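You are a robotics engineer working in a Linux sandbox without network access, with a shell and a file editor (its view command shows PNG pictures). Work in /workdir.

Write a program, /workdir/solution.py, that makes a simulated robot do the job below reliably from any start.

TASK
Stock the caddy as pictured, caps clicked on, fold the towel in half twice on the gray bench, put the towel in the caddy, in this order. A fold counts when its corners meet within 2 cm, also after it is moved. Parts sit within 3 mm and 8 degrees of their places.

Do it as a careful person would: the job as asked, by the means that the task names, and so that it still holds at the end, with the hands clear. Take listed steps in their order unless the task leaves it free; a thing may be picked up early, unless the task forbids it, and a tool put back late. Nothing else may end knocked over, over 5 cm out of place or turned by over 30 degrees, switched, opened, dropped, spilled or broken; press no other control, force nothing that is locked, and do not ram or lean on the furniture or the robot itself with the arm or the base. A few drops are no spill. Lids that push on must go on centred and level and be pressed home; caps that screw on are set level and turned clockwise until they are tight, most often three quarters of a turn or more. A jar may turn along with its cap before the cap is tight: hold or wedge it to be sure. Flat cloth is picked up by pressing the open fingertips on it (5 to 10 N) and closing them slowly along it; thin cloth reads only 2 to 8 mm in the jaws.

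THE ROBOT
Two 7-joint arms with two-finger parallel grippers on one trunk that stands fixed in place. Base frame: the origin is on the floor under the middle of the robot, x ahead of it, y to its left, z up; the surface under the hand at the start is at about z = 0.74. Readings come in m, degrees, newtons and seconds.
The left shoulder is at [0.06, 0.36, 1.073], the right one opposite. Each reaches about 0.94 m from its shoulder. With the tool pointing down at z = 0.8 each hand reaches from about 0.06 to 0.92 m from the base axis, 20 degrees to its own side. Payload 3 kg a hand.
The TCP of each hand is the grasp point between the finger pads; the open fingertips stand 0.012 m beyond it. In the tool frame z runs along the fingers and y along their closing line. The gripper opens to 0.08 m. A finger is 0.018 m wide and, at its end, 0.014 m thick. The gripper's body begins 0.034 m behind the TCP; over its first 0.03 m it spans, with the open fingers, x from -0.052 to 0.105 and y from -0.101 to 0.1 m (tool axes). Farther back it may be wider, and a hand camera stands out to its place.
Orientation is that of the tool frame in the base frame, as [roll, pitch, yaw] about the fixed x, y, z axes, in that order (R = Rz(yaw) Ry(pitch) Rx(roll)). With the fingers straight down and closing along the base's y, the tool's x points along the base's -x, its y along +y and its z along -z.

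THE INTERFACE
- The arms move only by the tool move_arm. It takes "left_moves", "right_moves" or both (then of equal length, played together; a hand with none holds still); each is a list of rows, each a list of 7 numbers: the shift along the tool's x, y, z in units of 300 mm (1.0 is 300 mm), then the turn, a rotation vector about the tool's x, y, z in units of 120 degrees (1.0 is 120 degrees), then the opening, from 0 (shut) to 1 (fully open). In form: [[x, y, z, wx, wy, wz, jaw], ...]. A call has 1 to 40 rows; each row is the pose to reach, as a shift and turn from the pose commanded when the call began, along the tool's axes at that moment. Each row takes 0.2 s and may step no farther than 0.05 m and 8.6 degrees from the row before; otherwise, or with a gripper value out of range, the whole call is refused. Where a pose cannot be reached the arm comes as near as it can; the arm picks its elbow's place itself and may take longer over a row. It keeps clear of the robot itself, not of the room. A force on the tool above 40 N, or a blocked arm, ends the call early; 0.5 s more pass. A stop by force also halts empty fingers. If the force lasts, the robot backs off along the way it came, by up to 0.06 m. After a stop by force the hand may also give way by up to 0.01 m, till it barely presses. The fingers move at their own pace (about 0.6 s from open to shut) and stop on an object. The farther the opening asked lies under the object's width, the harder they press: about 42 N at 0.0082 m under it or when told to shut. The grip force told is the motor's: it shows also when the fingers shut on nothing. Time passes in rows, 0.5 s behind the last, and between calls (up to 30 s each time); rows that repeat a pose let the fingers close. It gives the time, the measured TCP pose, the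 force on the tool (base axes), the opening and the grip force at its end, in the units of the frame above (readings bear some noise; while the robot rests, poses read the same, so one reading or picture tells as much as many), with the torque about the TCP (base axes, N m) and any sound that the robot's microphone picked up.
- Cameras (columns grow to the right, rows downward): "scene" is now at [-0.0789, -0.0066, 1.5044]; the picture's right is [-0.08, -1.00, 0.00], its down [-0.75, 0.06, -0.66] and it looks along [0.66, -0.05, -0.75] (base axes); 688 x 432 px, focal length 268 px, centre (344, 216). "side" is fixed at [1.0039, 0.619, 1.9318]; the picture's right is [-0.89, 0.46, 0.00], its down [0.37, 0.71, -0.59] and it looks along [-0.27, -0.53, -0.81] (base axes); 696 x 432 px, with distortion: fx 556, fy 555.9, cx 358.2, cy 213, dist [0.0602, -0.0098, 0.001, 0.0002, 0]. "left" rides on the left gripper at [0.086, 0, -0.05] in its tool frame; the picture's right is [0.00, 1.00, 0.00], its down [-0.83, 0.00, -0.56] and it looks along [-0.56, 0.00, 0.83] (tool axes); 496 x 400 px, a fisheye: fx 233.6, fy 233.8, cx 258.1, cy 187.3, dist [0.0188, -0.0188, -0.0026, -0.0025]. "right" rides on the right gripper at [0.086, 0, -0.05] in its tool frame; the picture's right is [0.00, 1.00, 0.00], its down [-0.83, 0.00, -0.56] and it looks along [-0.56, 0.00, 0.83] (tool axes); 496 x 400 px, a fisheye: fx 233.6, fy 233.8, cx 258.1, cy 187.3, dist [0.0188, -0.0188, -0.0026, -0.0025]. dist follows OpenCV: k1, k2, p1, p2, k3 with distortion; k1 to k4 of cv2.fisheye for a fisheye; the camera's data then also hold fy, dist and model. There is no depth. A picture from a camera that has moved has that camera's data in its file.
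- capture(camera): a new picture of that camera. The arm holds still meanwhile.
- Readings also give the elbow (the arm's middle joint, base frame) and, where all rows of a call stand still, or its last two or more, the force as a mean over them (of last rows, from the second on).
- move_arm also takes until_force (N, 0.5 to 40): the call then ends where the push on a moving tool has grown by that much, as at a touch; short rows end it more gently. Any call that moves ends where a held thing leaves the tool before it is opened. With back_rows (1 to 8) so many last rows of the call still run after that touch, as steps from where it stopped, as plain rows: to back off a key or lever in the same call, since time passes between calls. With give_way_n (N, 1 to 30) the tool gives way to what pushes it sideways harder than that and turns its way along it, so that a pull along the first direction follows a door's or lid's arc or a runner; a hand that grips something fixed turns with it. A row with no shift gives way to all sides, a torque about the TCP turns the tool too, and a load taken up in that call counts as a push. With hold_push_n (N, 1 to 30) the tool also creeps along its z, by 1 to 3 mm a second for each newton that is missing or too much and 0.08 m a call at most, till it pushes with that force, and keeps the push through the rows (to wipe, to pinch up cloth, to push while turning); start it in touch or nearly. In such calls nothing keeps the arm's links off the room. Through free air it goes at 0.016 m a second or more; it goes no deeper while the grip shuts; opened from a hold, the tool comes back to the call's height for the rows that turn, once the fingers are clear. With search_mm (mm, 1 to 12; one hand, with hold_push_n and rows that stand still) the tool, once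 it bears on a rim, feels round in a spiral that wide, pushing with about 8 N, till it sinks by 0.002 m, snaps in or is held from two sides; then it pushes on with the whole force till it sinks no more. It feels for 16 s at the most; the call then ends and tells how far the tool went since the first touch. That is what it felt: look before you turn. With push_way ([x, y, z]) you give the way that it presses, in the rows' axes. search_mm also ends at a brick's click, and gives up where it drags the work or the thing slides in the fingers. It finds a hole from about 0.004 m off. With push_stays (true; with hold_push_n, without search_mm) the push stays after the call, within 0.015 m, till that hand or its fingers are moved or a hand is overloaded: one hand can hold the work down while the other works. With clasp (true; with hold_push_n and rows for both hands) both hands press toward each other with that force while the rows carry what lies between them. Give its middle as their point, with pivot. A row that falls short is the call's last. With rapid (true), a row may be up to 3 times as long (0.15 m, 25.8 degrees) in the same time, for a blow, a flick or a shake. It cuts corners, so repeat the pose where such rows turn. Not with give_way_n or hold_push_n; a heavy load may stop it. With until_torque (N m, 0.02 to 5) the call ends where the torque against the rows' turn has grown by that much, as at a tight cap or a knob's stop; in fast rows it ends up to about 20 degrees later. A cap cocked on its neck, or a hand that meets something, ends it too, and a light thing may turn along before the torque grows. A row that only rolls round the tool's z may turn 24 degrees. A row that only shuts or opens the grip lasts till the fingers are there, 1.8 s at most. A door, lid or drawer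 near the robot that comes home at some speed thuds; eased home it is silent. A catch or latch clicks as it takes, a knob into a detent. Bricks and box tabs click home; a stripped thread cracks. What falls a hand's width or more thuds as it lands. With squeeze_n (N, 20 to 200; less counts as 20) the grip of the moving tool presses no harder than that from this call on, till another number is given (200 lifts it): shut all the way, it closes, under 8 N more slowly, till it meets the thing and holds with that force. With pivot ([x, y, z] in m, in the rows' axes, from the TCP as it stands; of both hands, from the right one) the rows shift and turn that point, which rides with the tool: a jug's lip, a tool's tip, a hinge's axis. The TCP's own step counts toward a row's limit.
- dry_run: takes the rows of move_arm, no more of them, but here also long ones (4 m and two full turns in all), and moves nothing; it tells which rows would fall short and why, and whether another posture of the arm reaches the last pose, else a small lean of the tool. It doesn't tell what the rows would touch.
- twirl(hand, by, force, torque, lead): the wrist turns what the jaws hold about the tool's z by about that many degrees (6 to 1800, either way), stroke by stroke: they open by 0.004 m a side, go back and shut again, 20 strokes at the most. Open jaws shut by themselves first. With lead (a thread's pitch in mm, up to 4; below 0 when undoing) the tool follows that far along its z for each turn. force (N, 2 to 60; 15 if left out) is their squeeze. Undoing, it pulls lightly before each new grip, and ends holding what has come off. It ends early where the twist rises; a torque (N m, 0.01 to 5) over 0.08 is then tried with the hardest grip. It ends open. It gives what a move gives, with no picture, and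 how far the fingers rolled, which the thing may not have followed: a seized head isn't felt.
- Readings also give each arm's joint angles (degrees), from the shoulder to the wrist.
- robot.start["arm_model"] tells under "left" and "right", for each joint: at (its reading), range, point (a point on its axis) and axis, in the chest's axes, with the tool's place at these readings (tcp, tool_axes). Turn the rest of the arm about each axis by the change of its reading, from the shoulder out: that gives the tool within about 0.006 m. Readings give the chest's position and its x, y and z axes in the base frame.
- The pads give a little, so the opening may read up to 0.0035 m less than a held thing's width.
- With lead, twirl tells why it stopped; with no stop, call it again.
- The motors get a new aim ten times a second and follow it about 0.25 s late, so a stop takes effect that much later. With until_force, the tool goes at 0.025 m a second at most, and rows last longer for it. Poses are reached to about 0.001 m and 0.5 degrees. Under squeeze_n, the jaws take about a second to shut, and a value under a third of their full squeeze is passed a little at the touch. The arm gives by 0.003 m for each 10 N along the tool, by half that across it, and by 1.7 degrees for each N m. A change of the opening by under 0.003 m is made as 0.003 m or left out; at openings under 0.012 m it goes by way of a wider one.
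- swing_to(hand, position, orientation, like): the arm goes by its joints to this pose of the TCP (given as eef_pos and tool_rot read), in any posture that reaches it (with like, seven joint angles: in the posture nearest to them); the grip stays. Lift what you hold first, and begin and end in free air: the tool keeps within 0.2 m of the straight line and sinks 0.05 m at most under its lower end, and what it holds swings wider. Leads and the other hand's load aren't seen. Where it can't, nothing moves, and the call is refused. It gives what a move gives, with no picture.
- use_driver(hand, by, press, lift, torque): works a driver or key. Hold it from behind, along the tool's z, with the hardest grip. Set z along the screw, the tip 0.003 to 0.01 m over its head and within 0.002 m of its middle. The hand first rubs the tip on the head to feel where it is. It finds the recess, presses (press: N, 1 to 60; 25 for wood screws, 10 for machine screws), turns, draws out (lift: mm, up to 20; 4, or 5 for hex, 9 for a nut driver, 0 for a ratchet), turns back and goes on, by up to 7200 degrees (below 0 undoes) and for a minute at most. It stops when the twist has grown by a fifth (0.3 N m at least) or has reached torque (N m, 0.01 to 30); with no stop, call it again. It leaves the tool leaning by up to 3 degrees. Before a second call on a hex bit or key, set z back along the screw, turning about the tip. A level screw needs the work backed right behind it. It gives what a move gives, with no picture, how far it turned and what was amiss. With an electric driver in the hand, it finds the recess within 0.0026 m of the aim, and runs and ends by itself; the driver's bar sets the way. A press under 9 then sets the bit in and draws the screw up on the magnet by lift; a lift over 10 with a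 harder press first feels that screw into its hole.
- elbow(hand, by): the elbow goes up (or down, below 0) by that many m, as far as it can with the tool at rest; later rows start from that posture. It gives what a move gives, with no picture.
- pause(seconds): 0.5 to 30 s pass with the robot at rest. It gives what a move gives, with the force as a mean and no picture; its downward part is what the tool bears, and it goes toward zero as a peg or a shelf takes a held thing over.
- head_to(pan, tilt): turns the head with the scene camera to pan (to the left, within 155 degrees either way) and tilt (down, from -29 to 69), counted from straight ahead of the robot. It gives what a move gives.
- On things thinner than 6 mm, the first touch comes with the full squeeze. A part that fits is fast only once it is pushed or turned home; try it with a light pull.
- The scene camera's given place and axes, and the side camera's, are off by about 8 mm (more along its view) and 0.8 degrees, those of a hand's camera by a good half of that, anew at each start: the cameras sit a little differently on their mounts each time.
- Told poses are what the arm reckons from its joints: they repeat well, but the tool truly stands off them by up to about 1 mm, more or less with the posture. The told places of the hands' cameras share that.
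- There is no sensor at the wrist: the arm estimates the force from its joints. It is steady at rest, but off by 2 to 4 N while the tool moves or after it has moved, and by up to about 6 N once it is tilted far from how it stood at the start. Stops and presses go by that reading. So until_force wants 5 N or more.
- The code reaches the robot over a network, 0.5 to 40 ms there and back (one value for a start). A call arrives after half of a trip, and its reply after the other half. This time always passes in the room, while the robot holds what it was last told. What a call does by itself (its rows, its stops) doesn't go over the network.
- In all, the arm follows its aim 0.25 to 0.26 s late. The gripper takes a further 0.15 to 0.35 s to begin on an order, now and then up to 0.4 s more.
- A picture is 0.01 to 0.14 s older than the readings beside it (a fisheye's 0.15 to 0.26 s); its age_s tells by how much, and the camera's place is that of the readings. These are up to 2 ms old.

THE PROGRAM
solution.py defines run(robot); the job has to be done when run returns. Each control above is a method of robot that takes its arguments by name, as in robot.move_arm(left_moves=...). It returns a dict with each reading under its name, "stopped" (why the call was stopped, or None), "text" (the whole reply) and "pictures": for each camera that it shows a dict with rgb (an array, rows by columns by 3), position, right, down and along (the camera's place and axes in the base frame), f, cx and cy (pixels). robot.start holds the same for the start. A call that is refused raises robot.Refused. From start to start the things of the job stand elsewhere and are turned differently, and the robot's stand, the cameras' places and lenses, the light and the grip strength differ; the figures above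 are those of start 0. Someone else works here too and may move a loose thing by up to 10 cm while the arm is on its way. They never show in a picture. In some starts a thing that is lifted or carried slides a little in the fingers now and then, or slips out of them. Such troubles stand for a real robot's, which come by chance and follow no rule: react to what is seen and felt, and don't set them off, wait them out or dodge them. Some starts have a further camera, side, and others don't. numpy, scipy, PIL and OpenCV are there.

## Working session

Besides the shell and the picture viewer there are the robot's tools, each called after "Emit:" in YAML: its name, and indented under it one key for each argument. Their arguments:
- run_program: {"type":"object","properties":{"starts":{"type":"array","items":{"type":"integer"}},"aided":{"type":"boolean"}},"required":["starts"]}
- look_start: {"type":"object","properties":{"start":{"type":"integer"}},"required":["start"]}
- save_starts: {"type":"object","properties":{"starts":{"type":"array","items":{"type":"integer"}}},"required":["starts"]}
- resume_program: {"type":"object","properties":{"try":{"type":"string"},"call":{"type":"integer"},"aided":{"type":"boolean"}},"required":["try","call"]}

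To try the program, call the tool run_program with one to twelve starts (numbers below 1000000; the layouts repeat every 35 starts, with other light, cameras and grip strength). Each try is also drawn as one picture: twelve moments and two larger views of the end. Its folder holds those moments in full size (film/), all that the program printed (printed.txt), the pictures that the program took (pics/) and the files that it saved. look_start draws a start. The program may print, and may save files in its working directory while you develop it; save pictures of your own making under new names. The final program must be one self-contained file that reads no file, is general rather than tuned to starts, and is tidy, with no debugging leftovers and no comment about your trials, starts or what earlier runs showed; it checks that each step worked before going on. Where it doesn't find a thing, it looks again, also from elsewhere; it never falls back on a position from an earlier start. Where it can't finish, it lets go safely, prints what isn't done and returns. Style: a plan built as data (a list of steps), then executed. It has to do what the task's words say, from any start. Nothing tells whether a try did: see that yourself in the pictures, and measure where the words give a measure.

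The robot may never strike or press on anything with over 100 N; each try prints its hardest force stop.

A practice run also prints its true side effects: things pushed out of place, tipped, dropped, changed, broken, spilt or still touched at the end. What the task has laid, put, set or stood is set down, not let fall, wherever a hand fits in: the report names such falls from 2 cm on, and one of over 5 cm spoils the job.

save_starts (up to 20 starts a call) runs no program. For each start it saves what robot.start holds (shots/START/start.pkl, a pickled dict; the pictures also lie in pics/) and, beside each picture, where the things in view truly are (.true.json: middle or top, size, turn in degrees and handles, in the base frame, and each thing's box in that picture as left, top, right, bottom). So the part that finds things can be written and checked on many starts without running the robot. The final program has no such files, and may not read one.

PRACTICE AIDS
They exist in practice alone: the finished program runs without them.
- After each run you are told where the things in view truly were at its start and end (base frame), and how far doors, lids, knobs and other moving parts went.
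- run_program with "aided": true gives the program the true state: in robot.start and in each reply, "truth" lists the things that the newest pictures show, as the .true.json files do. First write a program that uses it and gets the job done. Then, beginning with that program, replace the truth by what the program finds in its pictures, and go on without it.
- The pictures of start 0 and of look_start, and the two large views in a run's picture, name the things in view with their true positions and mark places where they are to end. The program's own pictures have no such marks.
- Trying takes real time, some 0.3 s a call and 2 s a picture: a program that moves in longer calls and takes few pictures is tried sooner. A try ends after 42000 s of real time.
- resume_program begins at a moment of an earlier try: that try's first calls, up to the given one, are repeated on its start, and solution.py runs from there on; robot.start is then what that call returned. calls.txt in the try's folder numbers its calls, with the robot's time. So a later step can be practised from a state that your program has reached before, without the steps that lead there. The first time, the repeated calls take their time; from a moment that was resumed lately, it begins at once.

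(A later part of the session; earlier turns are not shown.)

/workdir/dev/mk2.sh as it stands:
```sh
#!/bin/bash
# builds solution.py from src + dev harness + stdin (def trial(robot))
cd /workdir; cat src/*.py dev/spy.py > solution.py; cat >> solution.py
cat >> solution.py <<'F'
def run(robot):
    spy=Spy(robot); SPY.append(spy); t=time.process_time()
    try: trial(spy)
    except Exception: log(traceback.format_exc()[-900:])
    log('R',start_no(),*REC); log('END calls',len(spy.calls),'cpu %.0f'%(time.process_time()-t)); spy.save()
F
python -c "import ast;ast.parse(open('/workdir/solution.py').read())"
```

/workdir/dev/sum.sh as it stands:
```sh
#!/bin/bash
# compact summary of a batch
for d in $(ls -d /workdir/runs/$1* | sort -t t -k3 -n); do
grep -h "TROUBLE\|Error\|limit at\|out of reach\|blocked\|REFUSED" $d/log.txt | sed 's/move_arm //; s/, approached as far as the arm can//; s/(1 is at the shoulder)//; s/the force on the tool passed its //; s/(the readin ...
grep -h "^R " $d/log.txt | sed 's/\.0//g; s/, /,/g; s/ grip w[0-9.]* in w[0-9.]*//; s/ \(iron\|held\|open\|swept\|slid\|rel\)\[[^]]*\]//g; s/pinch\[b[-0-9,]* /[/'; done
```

Emit:
run_program:
  starts: [22,33,8,28,13,12,24,0,3,34,25,23]
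  aided: true

```text
start 22: the program ran to its end; ended at 1027 s after 626 calls; force stops 0; side effects: none; picture: runs/059_start22/film.png
truly, at the start (base frame, m): polish bottle middle [0.315, 0.101, 0.795], turned 27.0 degrees; cleaner bottle middle [0.509, 0.025, 0.795], turned -60.0 degrees; red buffing block middle [0.319, -0.018, 0.782], turned -61.0 degrees; blue buffing block middle [0.407, -0.075, 0.753], turned 34.0 degrees; black bottle cap middle [0.431, -0.032, 0.748], turned -163.0 degrees; black bottle cap middle [0.453, 0.016, 0.76], turned -100.0 degrees; towel middle [0.467, -0.27, 0.741], its own corners [[0.295, -0.09, 0.741], [0.292, -0.433, 0.741], [0.633, -0.443, 0.741], [0.634, -0.099, 0.741]], 100% lying open; gray bench top [0.647, -0.27, 0.74], turned 90.0 degrees; caddy top [0.481, -0.6, 0.746], turned -90.0 degrees; caddy middle [0.452, -0.6, 0.752], turned -90.0 degrees; care kit leaflet middle [0.841, -0.276, 0.873], turned -82.0 degrees; care goods board middle [0.393, 0.058, 0.746], turned -84.0 degrees; towel tub middle [0.669, 0.213, 0.77], turned -99.0 degrees
truly, at the end (base frame, m): polish bottle middle [0.33, -0.512, 0.789], turned -91.0 degrees; cleaner bottle middle [0.329, -0.57, 0.789], turned -91.0 degrees; red buffing block middle [0.33, -0.631, 0.776], turned 90.0 degrees; blue buffing block middle [0.329, -0.689, 0.776], turned 90.0 degrees; black bottle cap middle [0.329, -0.57, 0.83], turned 77.0 degrees; black bottle cap middle [0.33, -0.512, 0.83], turned 135.0 degrees; towel middle [0.48, -0.603, 0.751], its own corners [[0.399, -0.532, 0.759], [0.401, -0.525, 0.747], [0.402, -0.516, 0.749], [0.401, -0.526, 0.762]], 27% lying open; gray bench top [0.647, -0.27, 0.74], turned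 90.0 degrees; caddy top [0.481, -0.6, 0.746], turned -90.0 degrees; caddy middle [0.452, -0.6, 0.752], turned -90.0 degrees
cap the cleaner bottle: the second cap is not in the grip
stock the red block: the red block is not in the grip
stock the red block: the right hand cannot get there: it found no way there; nothing moved
stock the red block: the red block is not in the grip
Done.

start 33: the program ran to its end; ended at 836 s after 464 calls; force stops 0; side effects: none; picture: runs/059_start33/film.png
truly, at the start (base frame, m): polish bottle middle [0.624, 0.256, 0.758], turned -86.0 degrees; cleaner bottle middle [0.551, 0.19, 0.795], turned -6.0 degrees; red buffing block middle [0.392, 0.281, 0.782], turned 66.0 degrees; blue buffing block middle [0.459, 0.187, 0.782], turned 35.0 degrees; black bottle cap middle [0.323, 0.325, 0.76], turned -134.0 degrees; black bottle cap middle [0.503, 0.253, 0.76], turned 178.0 degrees; towel middle [0.467, -0.07, 0.741], its own corners [[0.293, 0.109, 0.741], [0.292, -0.233, 0.741], [0.633, -0.243, 0.741], [0.634, 0.101, 0.741]], 100% lying open; gray bench top [0.647, -0.07, 0.74], turned 90.0 degrees; caddy top [0.481, -0.4, 0.746], turned -90.0 degrees; towel tub middle [0.56, 0.431, 0.77], turned -92.0 degrees; care goods board middle [0.429, 0.254, 0.746], turned -87.0 degrees; caddy middle [0.452, -0.4, 0.752], turned -90.0 degrees; care kit leaflet middle [0.79, -0.052, 0.873], turned -79.0 degrees
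truly, at the end (base frame, m): polish bottle middle [0.329, -0.312, 0.789], turned -89.0 degrees; cleaner bottle middle [0.329, -0.369, 0.789], turned -89.0 degrees; red buffing block middle [0.329, -0.43, 0.776], turned 90.0 degrees; blue buffing block middle [0.329, -0.487, 0.776], turned -90.0 degrees; black bottle cap middle [0.329, -0.369, 0.83], turned 35.0 degrees; black bottle cap middle [0.329, -0.312, 0.83], turned -175.0 degrees; towel middle [0.479, -0.4, 0.75], its own corners [[0.394, -0.328, 0.759], [0.4, -0.325, 0.747], [0.4, -0.316, 0.749], [0.394, -0.317, 0.756]], 27% lying open; gray bench top [0.647, -0.07, 0.74], turned 90.0 degrees; caddy top [0.481, -0.4, 0.746], turned -90.0 degrees; caddy middle [0.452, -0.4, 0.752], turned -90.0 degrees; towel tub middle [0.56, 0.431, 0.77], turned -92.0 degrees; care goods board middle [0.429, 0.254, 0.746], turned -87.0 degrees
stock the polish bottle: the polish bottle cannot be carried there
stock the cleaner bottle: the cleaner bottle is not in sight
Done.

start 8: the program ran to its end; ended at 781 s after 451 calls; force stops 2, the hardest at 40 N; side effects: none; picture: runs/059_start8/film.png
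truly, at the start (base frame, m): polish bottle middle [0.58, 0.21, 0.758], turned 78.0 degrees; cleaner bottle middle [0.448, 0.199, 0.795], turned 134.0 degrees; red buffing block middle [0.399, 0.144, 0.782], turned -96.0 degrees; blue buffing block middle [0.599, 0.135, 0.76], turned 23.0 degrees; black bottle cap middle [0.308, 0.129, 0.76], turned 24.0 degrees; black bottle cap middle [0.353, 0.243, 0.748], turned -16.0 degrees; towel middle [0.467, -0.17, 0.741], its own corners [[0.293, 0.009, 0.741], [0.292, -0.333, 0.741], [0.633, -0.343, 0.741], [0.634, 0.001, 0.741]], 100% lying open; gray bench top [0.647, -0.17, 0.74], turned 90.0 degrees; caddy top [0.481, -0.5, 0.746], turned -90.0 degrees; caddy middle [0.452, -0.5, 0.752], turned -90.0 degrees; care goods board middle [0.418, 0.155, 0.746], turned -82.0 degrees; towel tub middle [0.723, 0.293, 0.77], turned -99.0 degrees; care kit leaflet middle [0.81, -0.101, 0.873], turned -72.0 degrees
truly, at the end (base frame, m): polish bottle middle [0.329, -0.413, 0.789], turned -90.0 degrees; cleaner bottle middle [0.329, -0.471, 0.789], turned -89.0 degrees; red buffing block middle [0.329, -0.532, 0.776], turned -90.0 degrees; blue buffing block middle [0.33, -0.59, 0.776], turned 90.0 degrees; black bottle cap middle [0.329, -0.413, 0.83], turned -111.0 degrees; black bottle cap middle [0.329, -0.471, 0.83], turned -124.0 degrees; towel middle [0.477, -0.504, 0.751], its own corners [[0.398, -0.425, 0.757], [0.396, -0.421, 0.747], [0.398, -0.416, 0.748], [0.406, -0.422, 0.751]], 27% lying open; gray bench top [0.647, -0.17, 0.74], turned 90.0 degrees; caddy top [0.481, -0.5, 0.746], turned -90.0 degrees; caddy middle [0.452, -0.5, 0.752], turned -90.0 degrees
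cap the cleaner bottle: the second cap is not in the grip
Done.

start 28: the program ran to its end; ended at 604 s after 325 calls; force stops 0; side effects: none; picture: runs/059_start28/film.png
truly, at the start (base frame, m): polish bottle middle [0.493, 0.225, 0.795], turned 37.0 degrees; cleaner bottle middle [0.349, 0.3, 0.758], turned -2.0 degrees; red buffing block middle [0.403, 0.204, 0.782], turned 116.0 degrees; blue buffing block middle [0.357, 0.118, 0.782], turned 171.0 degrees; black bottle cap middle [0.322, 0.182, 0.76], turned 58.0 degrees; black bottle cap middle [0.503, 0.077, 0.76], turned 57.0 degrees; towel middle [0.467, -0.17, 0.741], its own corners [[0.293, 0.009, 0.741], [0.292, -0.333, 0.741], [0.633, -0.343, 0.741], [0.634, 0.001, 0.741]], 100% lying open; gray bench top [0.647, -0.17, 0.74], turned 90.0 degrees; caddy top [0.481, -0.5, 0.746], turned -90.0 degrees; care goods board middle [0.423, 0.147, 0.746], turned -90.0 degrees; caddy middle [0.452, -0.5, 0.752], turned -90.0 degrees; care kit leaflet middle [0.81, -0.251, 0.873], turned -95.0 degrees
truly, at the end (base frame, m): polish bottle middle [0.33, -0.413, 0.789], turned -92.0 degrees; cleaner bottle middle [0.33, -0.47, 0.789], turned -88.0 degrees; red buffing block middle [0.329, -0.529, 0.776], turned 90.0 degrees; blue buffing block middle [0.33, -0.588, 0.776], turned 89.0 degrees; black bottle cap middle [0.33, -0.47, 0.83], turned -133.0 degrees; black bottle cap middle [0.33, -0.413, 0.83], turned -33.0 degrees; towel middle [0.48, -0.501, 0.751], its own corners [[0.397, -0.42, 0.759], [0.4, -0.423, 0.747], [0.402, -0.416, 0.748], [0.404, -0.418, 0.751]], 26% lying open; gray bench top [0.647, -0.17, 0.74], turned 90.0 degrees; caddy top [0.481, -0.5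, 0.746], turned -90.0 degrees; caddy middle [0.452, -0.5, 0.752], turned -90.0 degrees; care kit leaflet middle [0.81, -0.251, 0.873], turned -95.0 degrees
Done.

start 13: the program ran to its end; ended at 854 s after 478 calls; force stops 1, the hardest at 40 N; side effects: none; picture: runs/059_start13/film.png
truly, at the start (base frame, m): polish bottle middle [0.513, 0.22, 0.795], turned -97.0 degrees; cleaner bottle middle [0.474, 0.136, 0.795], turned 110.0 degrees; red buffing block middle [0.479, 0.306, 0.752], turned 144.0 degrees; blue buffing block middle [0.397, 0.137, 0.782], turned 156.0 degrees; black bottle cap middle [0.435, 0.202, 0.76], turned 160.0 degrees; black bottle cap middle [0.328, 0.145, 0.76], turned 169.0 degrees; towel middle [0.467, -0.12, 0.741], its own corners [[0.293, 0.059, 0.741], [0.292, -0.283, 0.741], [0.633, -0.293, 0.741], [0.634, 0.051, 0.741]], 100% lying open; gray bench top [0.647, -0.12, 0.74], turned 90.0 degrees; caddy top [0.481, -0.45, 0.746], turned -90.0 degrees; care kit leaflet middle [0.791, -0.2, 0.873], turned -93.0 degrees; caddy middle [0.452, -0.45, 0.752], turned -90.0 degrees; care goods board middle [0.428, 0.19, 0.746], turned -97.0 degrees; towel tub middle [0.619, 0.384, 0.77], turned -98.0 degrees
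truly, at the end (base frame, m): polish bottle middle [0.329, -0.362, 0.789], turned -85.0 degrees; cleaner bottle middle [0.329, -0.419, 0.789], turned -91.0 degrees; red buffing block middle [0.329, -0.481, 0.776], turned -90.0 degrees; blue buffing block middle [0.329, -0.538, 0.776], turned 90.0 degrees; black bottle cap middle [0.329, -0.419, 0.83], turned 43.0 degrees; black bottle cap middle [0.329, -0.362, 0.83], turned -37.0 degrees; towel middle [0.482, -0.458, 0.751], its own corners [[0.402, -0.367, 0.753], [0.406, -0.386, 0.747], [0.412, -0.382, 0.748], [0.403, -0.363, 0.75]], 27% lying open; gray bench top [0.647, -0.12, 0.74], turned 90.0 degrees; caddy top [0.481, -0.45, 0.746], turned -90.0 degrees; caddy middle [0.452, -0.45, 0.752], turned -90.0 degrees; towel tub middle [0.619, 0.384, 0.77], turned -98.0 degrees; care kit leaflet middle [0.791, -0.2, 0.873], turned -93.0 degrees; care goods board middle [0.419, 0.197, 0.746], turned -95.0 degrees
cap the polish bottle: something is in the way to the first cap
cap the polish bottle: something is in the way to the first cap
stock the red block: the red block is not in the grip
fold the towel in half: the right hand cannot get there: it found no way there; nothing moved
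Done.

start 12: the program ran to its end; ended at 765 s after 442 calls; force stops 0; side effects: none; picture: runs/059_start12/film.png
truly, at the start (base frame, m): polish bottle middle [0.664, 0.086, 0.758], turned 93.0 degrees; cleaner bottle middle [0.537, 0.08, 0.795], turned -91.0 degrees; red buffing block middle [0.551, 0.181, 0.752], turned -173.0 degrees; blue buffing block middle [0.534, -0.059, 0.752], turned -153.0 degrees; black bottle cap middle [0.449, 0.06, 0.76], turned 0.0 degrees; black bottle cap middle [0.573, -0.017, 0.76], turned 101.0 degrees; towel middle [0.517, -0.27, 0.741], its own corners [[0.343, -0.091, 0.741], [0.342, -0.433, 0.741], [0.683, -0.443, 0.741], [0.684, -0.099, 0.741]], 100% lying open; gray bench top [0.697, -0.27, 0.74], turned 90.0 degrees; caddy top [0.531, -0.6, 0.746], turned -90.0 degrees; caddy middle [0.502, -0.6, 0.752], turned -90.0 degrees; care goods board middle [0.474, 0.059, 0.746], turned -89.0 degrees; towel tub middle [0.765, 0.184, 0.77], turned -94.0 degrees
truly, at the end (base frame, m): polish bottle middle [0.379, -0.511, 0.789], turned -91.0 degrees; cleaner bottle middle [0.379, -0.571, 0.789], turned -90.0 degrees; red buffing block middle [0.38, -0.631, 0.776], turned 90.0 degrees; blue buffing block middle [0.379, -0.689, 0.776], turned 90.0 degrees; black bottle cap middle [0.379, -0.511, 0.83], turned -77.0 degrees; black bottle cap middle [0.379, -0.571, 0.83], turned 87.0 degrees; towel middle [0.533, -0.603, 0.751], its own corners [[0.45, -0.53, 0.758], [0.452, -0.527, 0.747], [0.452, -0.517, 0.748], [0.451, -0.52, 0.75]], 27% lying open; gray bench top [0.697, -0.27, 0.74], turned 90.0 degrees; caddy top [0.531, -0.6, 0.746], turned -90.0 degrees; caddy middle [0.502,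 -0.6, 0.752], turned -90.0 degrees
stock the polish bottle: the right hand cannot get there: it found no way there; nothing moved
Done.

start 24: the program ran to its end; ended at 860 s after 489 calls; force stops 0; side effects: none; picture: runs/059_start24/film.png
truly, at the start (base frame, m): polish bottle middle [0.501, -0.102, 0.759], turned 171.0 degrees; cleaner bottle middle [0.419, -0.019, 0.795], turned 136.0 degrees; red buffing block middle [0.524, 0.066, 0.782], turned -49.0 degrees; blue buffing block middle [0.399, 0.046, 0.782], turned -11.0 degrees; black bottle cap middle [0.613, 0.083, 0.753], turned -94.0 degrees; black bottle cap middle [0.345, -0.024, 0.754], turned 49.0 degrees; towel middle [0.517, -0.27, 0.741], its own corners [[0.343, -0.091, 0.741], [0.342, -0.433, 0.741], [0.683, -0.443, 0.741], [0.684, -0.099, 0.741]], 100% lying open; gray bench top [0.697, -0.27, 0.74], turned 90.0 degrees; caddy top [0.531, -0.6, 0.746], turned -90.0 degrees; care goods board middle [0.477, 0.05, 0.746], turned -90.0 degrees; caddy middle [0.502, -0.6, 0.752], turned -90.0 degrees; towel tub middle [0.794, 0.191, 0.77], turned -64.0 degrees
truly, at the end (base frame, m): polish bottle middle [0.379, -0.511, 0.789], turned -89.0 degrees; cleaner bottle middle [0.38, -0.571, 0.789], turned -89.0 degrees; red buffing block middle [0.379, -0.63, 0.776], turned 90.0 degrees; blue buffing block middle [0.379, -0.689, 0.776], turned -90.0 degrees; black bottle cap middle [0.379, -0.511, 0.83], turned -142.0 degrees; black bottle cap middle [0.38, -0.571, 0.83], turned -122.0 degrees; towel middle [0.53, -0.601, 0.751], its own corners [[0.452, -0.521, 0.761], [0.448, -0.524, 0.747], [0.45, -0.518, 0.748], [0.454, -0.518, 0.751]], 26% lying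 open; gray bench top [0.697, -0.27, 0.74], turned 90.0 degrees; caddy top [0.531, -0.6, 0.746], turned -90.0 degrees; caddy middle [0.502, -0.6, 0.752], turned -90.0 degrees
cap the polish bottle: the first cap is not in the grip
stock the red block: the red block is not in the grip
Done.

start 0: the program ran to its end; ended at 727 s after 383 calls; force stops 0; side effects: none; picture: runs/059_start0/film.png
truly, at the start (base frame, m): polish bottle middle [0.801, 0.242, 0.758], turned -72.0 degrees; cleaner bottle middle [0.61, 0.131, 0.795], turned 74.0 degrees; red buffing block middle [0.546, 0.138, 0.782], turned -149.0 degrees; blue buffing block middle [0.618, 0.181, 0.782], turned 1.0 degrees; black bottle cap middle [0.671, 0.319, 0.748], turned -152.0 degrees; black bottle cap middle [0.509, 0.285, 0.76], turned 79.0 degrees; towel middle [0.667, -0.12, 0.741], its own corners [[0.493, 0.059, 0.741], [0.492, -0.283, 0.741], [0.833, -0.293, 0.741], [0.834, 0.051, 0.741]], 100% lying open; gray bench top [0.847, -0.12, 0.74], turned 90.0 degrees; caddy top [0.681, -0.45, 0.746], turned -90.0 degrees; caddy middle [0.652, -0.45, 0.752], turned -90.0 degrees; care goods board middle [0.602, 0.206, 0.746], turned -98.0 degrees; towel tub middle [0.761, 0.4, 0.77], turned -94.0 degrees
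truly, at the end (base frame, m): polish bottle middle [0.53, -0.363, 0.789], turned -90.0 degrees; cleaner bottle middle [0.529, -0.42, 0.789], turned -88.0 degrees; red buffing block middle [0.529, -0.481, 0.776], turned -90.0 degrees; blue buffing block middle [0.53, -0.539, 0.776], turned 90.0 degrees; black bottle cap middle [0.529, -0.42, 0.83], turned 19.0 degrees; black bottle cap middle [0.53, -0.363, 0.83], turned 23.0 degrees; towel middle [0.68, -0.453, 0.751], its own corners [[0.605, -0.377, 0.758], [0.598, -0.365, 0.747], [0.6, -0.363, 0.748], [0.616, -0.372, 0.756]], 28% lying open; gray bench top [0.847, -0.12, 0.74], turned 90.0 degrees; caddy top [0.681, -0.45, 0.746], turned -90.0 degrees; caddy middle [0.652, -0.45, 0.752], turned -90.0 degrees; care kit leaflet middle [1.015, -0.225, 0.873], turned -90.0 degrees
Done.

start 3: the program ran to its end; ended at 729 s after 418 calls; force stops 0; side effects: none; picture: runs/059_start3/film.png
truly, at the start (base frame, m): polish bottle middle [0.682, 0.291, 0.758], turned -155.0 degrees; cleaner bottle middle [0.809, 0.161, 0.758], turned -90.0 degrees; red buffing block middle [0.664, 0.16, 0.782], turned -169.0 degrees; blue buffing block middle [0.645, 0.097, 0.782], turned 153.0 degrees; black bottle cap middle [0.7, 0.056, 0.748], turned -60.0 degrees; black bottle cap middle [0.568, 0.202, 0.76], turned 64.0 degrees; towel middle [0.667, -0.171, 0.741], its own corners [[0.493, 0.009, 0.741], [0.492, -0.333, 0.741], [0.833, -0.343, 0.741], [0.834, 0.0, 0.741]], 100% lying open; gray bench top [0.847, -0.17, 0.74], turned 90.0 degrees; caddy top [0.681, -0.5, 0.746], turned -90.0 degrees; care goods board middle [0.627, 0.15, 0.746], turned -90.0 degrees; caddy middle [0.652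, -0.5, 0.752], turned -90.0 degrees; towel tub middle [0.82, 0.362, 0.77], turned -89.0 degrees
truly, at the end (base frame, m): polish bottle middle [0.53, -0.413, 0.789], turned -90.0 degrees; cleaner bottle middle [0.529, -0.47, 0.789], turned -90.0 degrees; red buffing block middle [0.53, -0.53, 0.776], turned -90.0 degrees; blue buffing block middle [0.53, -0.587, 0.776], turned 89.0 degrees; black bottle cap middle [0.529, -0.47, 0.83], turned -126.0 degrees; black bottle cap middle [0.53, -0.413, 0.83], turned 7.0 degrees; towel middle [0.681, -0.502, 0.751], its own corners [[0.597, -0.429, 0.757], [0.602, -0.425, 0.747], [0.603, -0.418, 0.748], [0.6, -0.418, 0.752]], 27% lying open; gray bench top [0.847, -0.17, 0.74], turned 90.0 degrees; caddy top [0.681, -0.5, 0.746], turned -90.0 degrees; caddy middle [0.652, -0.5, 0.752], turned -90.0 degrees
Done.

start 34: the program ran to its end; ended at 695 s after 383 calls; force stops 0; side effects: none; picture: runs/059_start34/film.png
truly, at the start (base frame, m): polish bottle middle [0.711, 0.197, 0.795], turned 30.0 degrees; cleaner bottle middle [0.682, 0.001, 0.759], turned -9.0 degrees; red buffing block middle [0.618, 0.129, 0.782], turned 85.0 degrees; blue buffing block middle [0.612, 0.011, 0.754], turned -177.0 degrees; black bottle cap middle [0.693, 0.133, 0.76], turned 55.0 degrees; black bottle cap middle [0.521, 0.273, 0.748], turned -79.0 degrees; towel middle [0.667, -0.17, 0.741], its own corners [[0.494, 0.01, 0.741], [0.492, -0.333, 0.741], [0.833, -0.343, 0.741], [0.834, 0.001, 0.741]], 100% lying open; gray bench top [0.847, -0.17, 0.74], turned 90.0 degrees; caddy top [0.681, -0.5, 0.746], turned -90.0 degrees; care goods board middle [0.613, 0.151, 0.746], turned -88.0 degrees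; caddy middle [0.652, -0.5, 0.752], turned -90.0 degrees; towel tub middle [0.858, 0.345, 0.77], turned -82.0 degrees
truly, at the end (base frame, m): polish bottle middle [0.53, -0.412, 0.789], turned -89.0 degrees; cleaner bottle middle [0.53, -0.47, 0.789], turned -90.0 degrees; red buffing block middle [0.53, -0.53, 0.776], turned 90.0 degrees; blue buffing block middle [0.53, -0.588, 0.776], turned -90.0 degrees; black bottle cap middle [0.53, -0.412, 0.83], turned -71.0 degrees; black bottle cap middle [0.53, -0.47, 0.83], turned -36.0 degrees; towel middle [0.685, -0.499, 0.751], its own corners [[0.599, -0.432, 0.761], [0.605, -0.425, 0.747], [0.606, -0.417, 0.749], [0.598, -0.417, 0.751]], 27% lying open; gray bench top [0.847, -0.17, 0.74], turned 90.0 degrees; caddy top [0.682, -0.5, 0.746], turned -90.0 degrees; caddy middle [0.653, -0.5, 0.752], turned -90.0 degrees
Done.

start 25: the program ran to its end; ended at 667 s after 396 calls; force stops 0; side effects: none; picture: runs/059_start25/film.png
truly, at the start (base frame, m): polish bottle middle [0.607, 0.09, 0.795], turned -90.0 degrees; cleaner bottle middle [0.565, 0.026, 0.795], turned -80.0 degrees; red buffing block middle [0.487, 0.123, 0.782], turned -176.0 degrees; blue buffing block middle [0.45, 0.03, 0.782], turned 157.0 degrees; black bottle cap middle [0.395, 0.028, 0.754], turned 76.0 degrees; black bottle cap middle [0.599, 0.17, 0.748], turned 3.0 degrees; towel middle [0.567, -0.27, 0.741], its own corners [[0.393, -0.091, 0.741], [0.392, -0.433, 0.741], [0.733, -0.443, 0.741], [0.734, -0.099, 0.741]], 100% lying open; gray bench top [0.747, -0.27, 0.74], turned 90.0 degrees; caddy top [0.581, -0.6, 0.746], turned -90.0 degrees; care goods board middle [0.527, 0.05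, 0.746], turned -90.0 degrees; caddy middle [0.552, -0.6, 0.752], turned -90.0 degrees; towel tub middle [0.799, 0.186, 0.77], turned -102.0 degrees; care kit leaflet middle [0.894, -0.272, 0.873], turned -106.0 degrees
truly, at the end (base frame, m): polish bottle middle [0.429, -0.512, 0.789], turned -90.0 degrees; cleaner bottle middle [0.43, -0.57, 0.789], turned -89.0 degrees; red buffing block middle [0.429, -0.63, 0.776], turned 90.0 degrees; blue buffing block middle [0.43, -0.688, 0.776], turned 90.0 degrees; black bottle cap middle [0.43, -0.57, 0.83], turned -103.0 degrees; black bottle cap middle [0.429, -0.512, 0.83], turned -124.0 degrees; towel middle [0.579, -0.599, 0.751], its own corners [[0.497, -0.519, 0.757], [0.501, -0.517, 0.747], [0.503, -0.513, 0.748], [0.509, -0.515, 0.75]], 27% lying open; gray bench top [0.747, -0.27, 0.74], turned 90.0 degrees; caddy top [0.581, -0.6, 0.746], turned -90.0 degrees; caddy middle [0.552, -0.6, 0.752], turned -90.0 degrees
cap the polish bottle: the first cap is not in the grip
Done.

start 23: the program ran to its end; ended at 634 s after 344 calls; force stops 0; side effects: none; picture: runs/059_start23/film.png
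truly, at the start (base frame, m): polish bottle middle [0.622, 0.133, 0.795], turned -174.0 degrees; cleaner bottle middle [0.689, 0.03, 0.758], turned 95.0 degrees; red buffing block middle [0.465, 0.055, 0.782], turned -6.0 degrees; blue buffing block middle [0.465, 0.178, 0.752], turned 171.0 degrees; black bottle cap middle [0.485, -0.038, 0.754], turned -169.0 degrees; black bottle cap middle [0.577, 0.046, 0.76], turned -121.0 degrees; towel middle [0.567, -0.27, 0.741], its own corners [[0.393, -0.091, 0.741], [0.392, -0.433, 0.741], [0.733, -0.443, 0.741], [0.734, -0.099, 0.741]], 100% lying open; gray bench top [0.747, -0.27, 0.74], turned 90.0 degrees; caddy top [0.581, -0.6, 0.746], turned -90.0 degrees; care goods board middle [0.513, 0.056, 0.746], turned -85.0 degrees; caddy middle [0.552, -0.6, 0.752], turned -90.0 degrees
truly, at the end (base frame, m): polish bottle middle [0.43, -0.512, 0.79], turned -91.0 degrees; cleaner bottle middle [0.429, -0.571, 0.789], turned -88.0 degrees; red buffing block middle [0.43, -0.63, 0.776], turned -90.0 degrees; blue buffing block middle [0.43, -0.689, 0.776], turned 90.0 degrees; black bottle cap middle [0.429, -0.571, 0.83], turned -79.0 degrees; black bottle cap middle [0.43, -0.512, 0.83], turned 148.0 degrees; towel middle [0.581, -0.602, 0.751], its own corners [[0.501, -0.528, 0.76], [0.5, -0.526, 0.747], [0.499, -0.518, 0.749], [0.502, -0.517, 0.752]], 27% lying open; gray bench top [0.747, -0.27, 0.74], turned 90.0 degrees; caddy top [0.581, -0.6, 0.746], turned -90.0 degrees; caddy middle [0.552, -0.6, 0.752], turned -90.0 degrees
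Done.
```

```bash
cd /workdir && dev/sum.sh 059
```

```text
R 0 strip[-40,20]@20 f1[-7,-1 -7,3] [w9.4,4.6] flap[3,0 -1,-7 -7,2 z12,11 M14] END[12,-7 7,-18 -2,-2 z11,9 M21]
R 3 strip[-70,80]@20 f1[-7,-0 -9,5] [w9.5,4.6] flap[-3,11 -11,9 -8,5 z9,5 M15] END[4,5 -7,2 -7,-1 z10,5 M15]
#180 t322 TROUBLE cap the cleaner bottle: the second cap is not in the grip
  #418 t738 stopped in row 11 (right hand): limit at 40 N 
  #419 t739 stopped in row 3 (right hand): limit at 40 N 
R 8 strip[10,40]@25 f1[-10,-0 -9,2] [w11.6,6.6] flap[-2,4 -8,-2 -10,1 z11,4 M13] END[4,-2 1,-10 -5,-2 z10,4 M13]
  #58 t100 right hand out of reach: row 21 (row 21: the arm would meet the other arm; short by 0.035 m and 4.0 degrees)
  #60 REFUSED swing_to it found no way there; nothing moved
#60 t101 TROUBLE stock the polish bottle: the right hand cannot get there: it found no way there; nothing moved
R 12 strip[10,60]@10 f1[-10,2 -11,5] [w10.7,5.7] flap[-5,10 -11,7 -11,4 z10,3 M15] END[3,2 -7,1 -10,0 z11,3 M17]
#112 t193 TROUBLE cap the polish bottle: something is in the way to the first cap
#160 t270 TROUBLE cap the polish bottle: something is in the way to the first cap
#283 t484 TROUBLE stock the red block: the red block is not in the grip
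  #386 REFUSED swing_to it found no way there; nothing moved
#386 t667 TROUBLE fold the towel in half: the right hand cannot get there: it found no way there; nothing moved
  #445 t810 stopped in row 11 (right hand): limit at 40 N 
R 13 strip[-10,80]@35 f1[-9,-3 -9,-1] [w3.4,3.1] flap[-24,5 -29,9 -10,-1 z7,0 M31] END[-19,4 -23,3 -4,-6 z6,3 M23]
#170 t292 TROUBLE cap the cleaner bottle: the second cap is not in the grip
#238 t397 TROUBLE stock the red block: the red block is not in the grip
  #276 t462 right hand out of reach: row 19 (row 19: the arm would meet the other arm; short by 0.024 m and 4.0 degrees)
  #278 REFUSED swing_to it found no way there; nothing moved
#278 t463 TROUBLE stock the red block: the right hand cannot get there: it found no way there; nothing moved
#345 t573 TROUBLE stock the red block: the red block is not in the grip
R 22 strip[10,100]@20 f1[-8,2 -9,4] [w11,6.3] flap[2,9 -2,8 -10,4 z12,13 M17] END[7,2 1,-0 -9,-1 z12,15 M19]
R 23 strip[-50,100]@25 f1[-8,1 -11,6] [w8.8,3.2] flap[-6,7 -12,4 -10,5 z13,5 M16] END[2,-1 -9,-2 -8,1 z13,5 M15]
#152 t269 TROUBLE cap the polish bottle: the first cap is not in the grip
#275 t472 TROUBLE stock the red block: the red block is not in the grip
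R 24 strip[20,80]@15 f1[-9,-2 -8,3] [w9.4,3.9] flap[-9,-3 -12,-1 -9,2 z14,3 M17] END[-3,-4 -6,-6 -6,-2 z14,4 M15]
#103 t171 TROUBLE cap the polish bottle: the first cap is not in the grip
R 25 strip[-20,80]@20 f1[-9,-2 -8,2] [w4.2,3.8] flap[-4,2 -8,-7 -8,1 z10,3 M12] END[2,4 -2,-8 -4,-2 z10,3 M14]
R 28 strip[0,80]@10 f1[-9,2 -10,0] [w4.5,3.7] flap[-9,1 -12,-4 -10,-1 z13,4 M16] END[-3,3 -5,-4 -7,-2 z12,4 M13]
  #82 t138 the left wrist leant on something, up to 23 N | stopped in row 28 (left hand): the arm was blocked
  #85 t142 the left wrist leant on something, up to 23 N | stopped in row 9 (left hand): the arm was blocked
  #88 t146 the left wrist leant on something, up to 20 N | stopped in row 9 (left hand): the arm was blocked (hand on something ou
  #91 t150 the left wrist leant on something, up to 23 N | stopped in row 9 (left hand): the arm was blocked
#93 t151 TROUBLE stock the polish bottle: the polish bottle cannot be carried there
#165 t278 TROUBLE stock the cleaner bottle: the cleaner bottle is not in sight
R 33 strip[-40,20]@20 f1[-8,2 -9,5] [w7.6,3.2] flap[-3,7 -9,9 -10,5 z14,9 M16] END[3,6 -8,6 -9,0 z12,9 M17]
R 34 strip[-60,100]@25 f1[-8,3 -11,6] [w11,3.7] flap[-2,13 -10,13 -9,6 z12,4 M18] END[7,6 -8,7 -8,-1 z14,4 M20]
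```

```bash
cd /workdir && ls && wc -l src/*.py && cat dev/full.sh && cat dev/spy.py
```

```text
dev
log.txt
pics
runs
shots
solution.py
src
start0
   177 src/a_geom.py
   209 src/b_camera.py
   272 src/c_shapes.py
   122 src/d_motion.py
   272 src/e_scene.py
   474 src/f_stock.py
   384 src/g_cloth.py
    42 src/h_plan.py
  1952 total
/workdir/dev/mk2.sh <<'F'
def trial(r): _run(r)
F


# ---- dev harness
import pickle, time, traceback, os, builtins, sys
np.set_printoptions(precision=4,suppress=True,linewidth=200)
_f=open('log.txt','w')
def log(*a):
    _f.write(' '.join(map(str,a))+'\n'); _f.flush()
def mm(v): return np.round(np.array(v)*1000,1).tolist()
def start_no():
    try: return int(os.getcwd().split('start')[-1].split('_')[0])
    except Exception: return -1
def _strip(r):
    r=dict(r)
    if r.get('pictures'): r['pictures']={k:{**{a:b for a,b in p.items() if a!='rgb'},'png':cv2.imencode('.png',np.asarray(p['rgb']))[1]} for k,p in r['pictures'].items()}
    return r
class Spy:
    def __init__(s,robot):
        s.r=robot; s.start=robot.start; s.Refused=robot.Refused; s.calls=[('start',{},_strip(robot.start))]; s.truth=robot.start.get('truth')
    def __getattr__(s,name):
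        def f(**kw):
            try: r=getattr(s.r,name)(**kw)
            except s.Refused as e:
                s.calls.append((name,kw,str(e))); log('  #%d REFUSED'%(len(s.calls)-1),name,str(e)[:200]); raise
            s.calls.append((name,kw,_strip(r)))
            if r.get('truth'): s.truth=r['truth']
            ex=[l for l in r['text'].split('\n') if l and not l.startswith(('time','left_','right_','chest','head','truth')) and 'joints allow' not in l and not l.startswith('stops so far')] if name not in('capture','dry_run') else []
            if ex: log('  #%d t%.0f'%(len(s.calls)-1,r.get('time',0)),name,' | '.join(ex).replace('the commanded pose now lies on the row\'s line, as far along as the tool got','').replace('the force on the tool changed by as much as was asked','TOUCH').replace('; the commanded pose is now the measured one','')[:260])
            return r
        return f
    def save(s): pickle.dump(s.calls,open('calls.pkl','wb'))
TRUE={'polish bottle':'polish bottle','cleaner bottle':'cleaner bottle','red block':'red buffing block','blue block':'blue buffing block','first cap':'black bottle cap','second cap':'black bottle cap','caddy':'caddy','board':'care goods board','tub':'towel tub','towel':'towel'}
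SPY=[]
def truth_of(name,p):
    T=[t for t in (SPY[0].truth or []) if t['name']==TRUE[name] and 'centre' in t]
    return min(T,key=lambda t:norm(np.array(t['centre'])-p)) if T else None
def err(name,P):
    if P is None: return name+' None'
    t=truth_of(name,P[:3,3])
    if t is None: return name+' (no truth)'
    return '%s e%s t%.0f/%s'%(name,str(mm(P[:3,3]-t['centre'])).replace(' ',''),tilt_of(P),t.get('tilt'))+(' y%.0f'%wrap(bearing(P[:3,0])-t['yaw']+90) if 'bottle' in name and tilt_of(P)<20 else '')
_refine=refine; LAST=[]
def refine(shape,colour,views,guess,slack,*a,**k):
    P,q=_refine(shape,colour,views,guess,slack,*a,**k); LAST[:]=[P,q,guess]
    caller=sys._getframe(1).f_code.co_name
    if caller in('pick','insert','check_seat','press_cap','follow_caddy'):
        name={'yellow':'polish bottle','green':'cleaner bottle','red':'red block','blue':'blue block','black':'first cap','white':'caddy'}[colour]
        log('    #%d'%(len(SPY[0].calls)-1),caller,'q%.2f'%q,'d'+str(mm(P[:3,3]-guess[:3,3])).replace(' ',''),'%.1f°'%angle_between(P,guess),err(name,P))
    return P,q
def after(cls,name,fn):
    f=getattr(cls,name)
    def g(self,*a,**k):
        r=f(self,*a,**k); fn(self,r,*a,**k); return r
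    g.real=name; setattr(cls,name,g)
def now(j): return '#%d t%.0f'%(len(SPY[0].calls)-1,j.body.reply['time'])
after(Lookout,'survey',lambda j,r:log(now(j),'SURVEY',' | '.join(err(t.name,t.place)+('±%d'%t.doubt if t.kind is BOTTLE else '') for t in j.scene.goods+[j.scene.caddy,j.scene.tub])))
after(Lookout,'look_around',lambda j,r,t,h:log(now(j),'  around',err(t.name,t.place),'±%d'%t.doubt))
after(Stocker,'next_carry',lambda j,r,t,s,bold:log(now(j),'PLAN',r[0].thing.name,r[0].hand,'LAST' if r[1].__name__=='<lambda>' else r[1].__name__,'lean %.0f>%.0f'%(180-tilt_of(r[0].thing.place@r[0].reach),180-tilt_of(r[0].goal@r[0].grasp)),'goal tilt %.0f'%tilt_of(r[0].goal),'open %.0f'%((r[0].opening-r[0].width)*1000),'at',mm(r[0].grasp[:3,3])))
after(Stocker,'let_go',lambda j,r:log(now(j),'  let go'))
_inf=in_fingers
def in_fingers(shape,view,guess):
    P,q=_inf(shape,view,guess); name=JOB[0].held.thing.name
    log('    #%d'%(len(SPY[0].calls)-1),'grip g%.2f'%q,'d'+str(mm((P[:3,3]-guess[:3,3])@view.tool[:3,:3])).replace(' ',''),'%.1f°'%angle_between(P,guess),'guess',err(name,guess).split(' ',2)[2],'w',view.opening)
    return P,q
JOB=[]; LIMIT=[800]
_fi=Stocker.feel_in
def feel_in(j,home,depth):
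    n=len(SPY[0].calls); r=_fi(j,home,depth); k=sum(c[1].get('until_force')==6 for c in SPY[0].calls[n:]); p=sum('hold_push_n' in c[1] for c in SPY[0].calls[n:])
    if k>1 or p or not r: log(now(j),'PROBES',k,'push',p,r,'high %.1f'%((j.body.tcp('right')[2,3]-home[2,3])*1000))
    return r
Stocker.feel_in=feel_in
_lt=label_turn
def label_turn(P,v):
    r=_lt(P,v)
    if sys._getframe(1).f_code.co_name=='check_seat': log('    LABEL',r if r is None else '%.1f'%r,'true',[t['yaw']+90 for t in SPY[0].truth or [] if 'bottle' in t['name'] and 'cap' not in t['name'] and norm(np.array(t['centre'])-P[:3,3])<.02])
    return r
after(Lookout,'__init__',lambda j,r,rb:JOB.append(j))
_run=run
_print=print
def print(*a): _print(*a); log(now(JOB[0]),'TROUBLE' if a[0]!='Done.' else '',*a)
def _lim(j,r):
    if len(SPY[0].calls)>LIMIT[0]: raise RuntimeError('dev limit')
after(Stocker,'look_again',_lim)
def corners_true():
    t=[t for t in (SPY[0].r.capture(camera='scene').get('truth') or []) if t['name']=='towel']
    if not t and 'side' in SPY[0].start['pictures']: t=[t for t in (SPY[0].r.capture(camera='side').get('truth') or []) if t['name']=='towel']
    if not t: t=[t for t in (SPY[0].r.capture(camera='right').get('truth') or []) if t['name']=='towel']
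    return np.array(t[0]['own_corners']) if t else None
REC=[]
REF=[]
def note_(j,tag):
    if not SPY[0].truth: return
    w=','.join('%.1f'%(j.body.width(h)*1000) for h in HANDS if j.body.width(h)<.02)
    if tag in SKIP: return REC.append(tag+' w'+w)
    C=corners_true()
    if C is None: return REC.append(tag+'?')
    u=j.cloth.along; e=right_of(u); d=lambda i:'%.0f,%.0f'%((C[i]-C[1])@u*1000,(C[i]-C[1])@e*1000)
    if tag[0]=='=': REF[:]=[C[1]]; return
    b='b%.0f,%.0f '%((C[1]-REF[0])@u*1000,(C[1]-REF[0])@e*1000) if tag in('pinch','held','open','swept') else ''
    if tag in('pinch','held'): return REC.append('%s[%sw%s]'%(tag,b,w))
    mx=max(norm(C[i]-C[k]) for i,k in itertools.combinations(range(4),2))
    REC.append('%s[%s%s %s %s z%.0f,%.0f M%.0f]'%(tag,b,d(0),d(3),d(2),*((C[[0,3],2]-C[1,2])*1000),mx*1000))
SKIP={'grip','in'}
Folder.note_=note_
def saw(j,c,h=0):
    t=[t for t in SPY[0].truth or [] if t['name']=='towel']; s=''
    if t:
        C=np.array(t[0]['own_corners']); s=' '.join('%.0f,%.0f'%tuple((p-C[norm(C-p).argmin()])[:2]*1000) for p in c.corners if norm(C-p).min()<.03)
    log(now(j),'  towel',mm(norm(np.roll(c.corners,-1,0)-c.corners)),'misfit %.0f'%(1000*min(c.misfit(z) for z in(SHEET,STRIP,PACKET))),'dir %.0f'%bearing(c.along),s)
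after(Folder,'see_towel',saw)
after(Folder,'strip_place',lambda j,r:REC.append('strip%s@%.0f'%(mm((r[0]-j.scene.middle)[:2]),bearing(r[1]))))
def f1(j,r):
    if not SPY[0].truth: return
    C=corners_true(); u=j.cloth.along; e=right_of(u); REC.append('f1[%s]'%' '.join('%.0f,%.0f'%((C[a]-C[b])@u*1000,(C[a]-C[b])@e*1000) for a,b in((3,0),(2,1))))
after(Folder,'fold_once',f1)
PLAN=[(w,getattr(Folder,f.__name__ if f.__name__!='g' else f.real),*a) for w,f,*a in PLAN]
LAY={22:(.47,-.27),32:(.47,-.22),8:(.47,-.17),28:(.47,-.17),13:(.47,-.12),18:(.47,-.12),33:(.47,-.07),12:(.52,-.27),24:(.52,-.27),1:(.52,-.22),6:(.52,-.22),16:(.52,-.22),31:(.52,-.22),17:(.52,-.12),21:(.52,-.07),30:(.52,-.07),23:(.57,-.27),25:(.57,-.27),4:(.57,-.22),19:(.57,-.22),26:(.57,-.22),27:(.57,-.22),2:(.57,-.17),5:(.57,-.17),9:(.57,-.17),10:(.57,-.17),14:(.57,-.17),20:(.57,-.07),7:(.62,-.12),11:(.62,-.12),15:(.62,-.12),3:(.67,-.17),34:(.67,-.17),0:(.67,-.12),29:(.67,-.07)}
def resumed(r,no,first):
    w=Folder(r); S=w.scene; S.middle=np.array([*LAY[no%35],BENCH]); S.towel.place=pose(S.middle+.001*Z,UPRIGHT)
    S.caddy.place=pose(S.middle+(-.018,-.33,.012),UPRIGHT)
    for t,b in zip(S.goods,(None,None,S.goods[0],S.goods[1],None,None)):
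        t.place=w.seat_of(t,b); t.seat=inverse(S.caddy.place)@t.place
    for h in HANDS: w.body.rise(h,.93)
    w.survey(); k=[s[0] for s in PLAN].index(first)
    undone=list(itertools.dropwhile(lambda step:carry_out(w,*step),PLAN[k:])); print('Not done' if undone else 'Done.')
```

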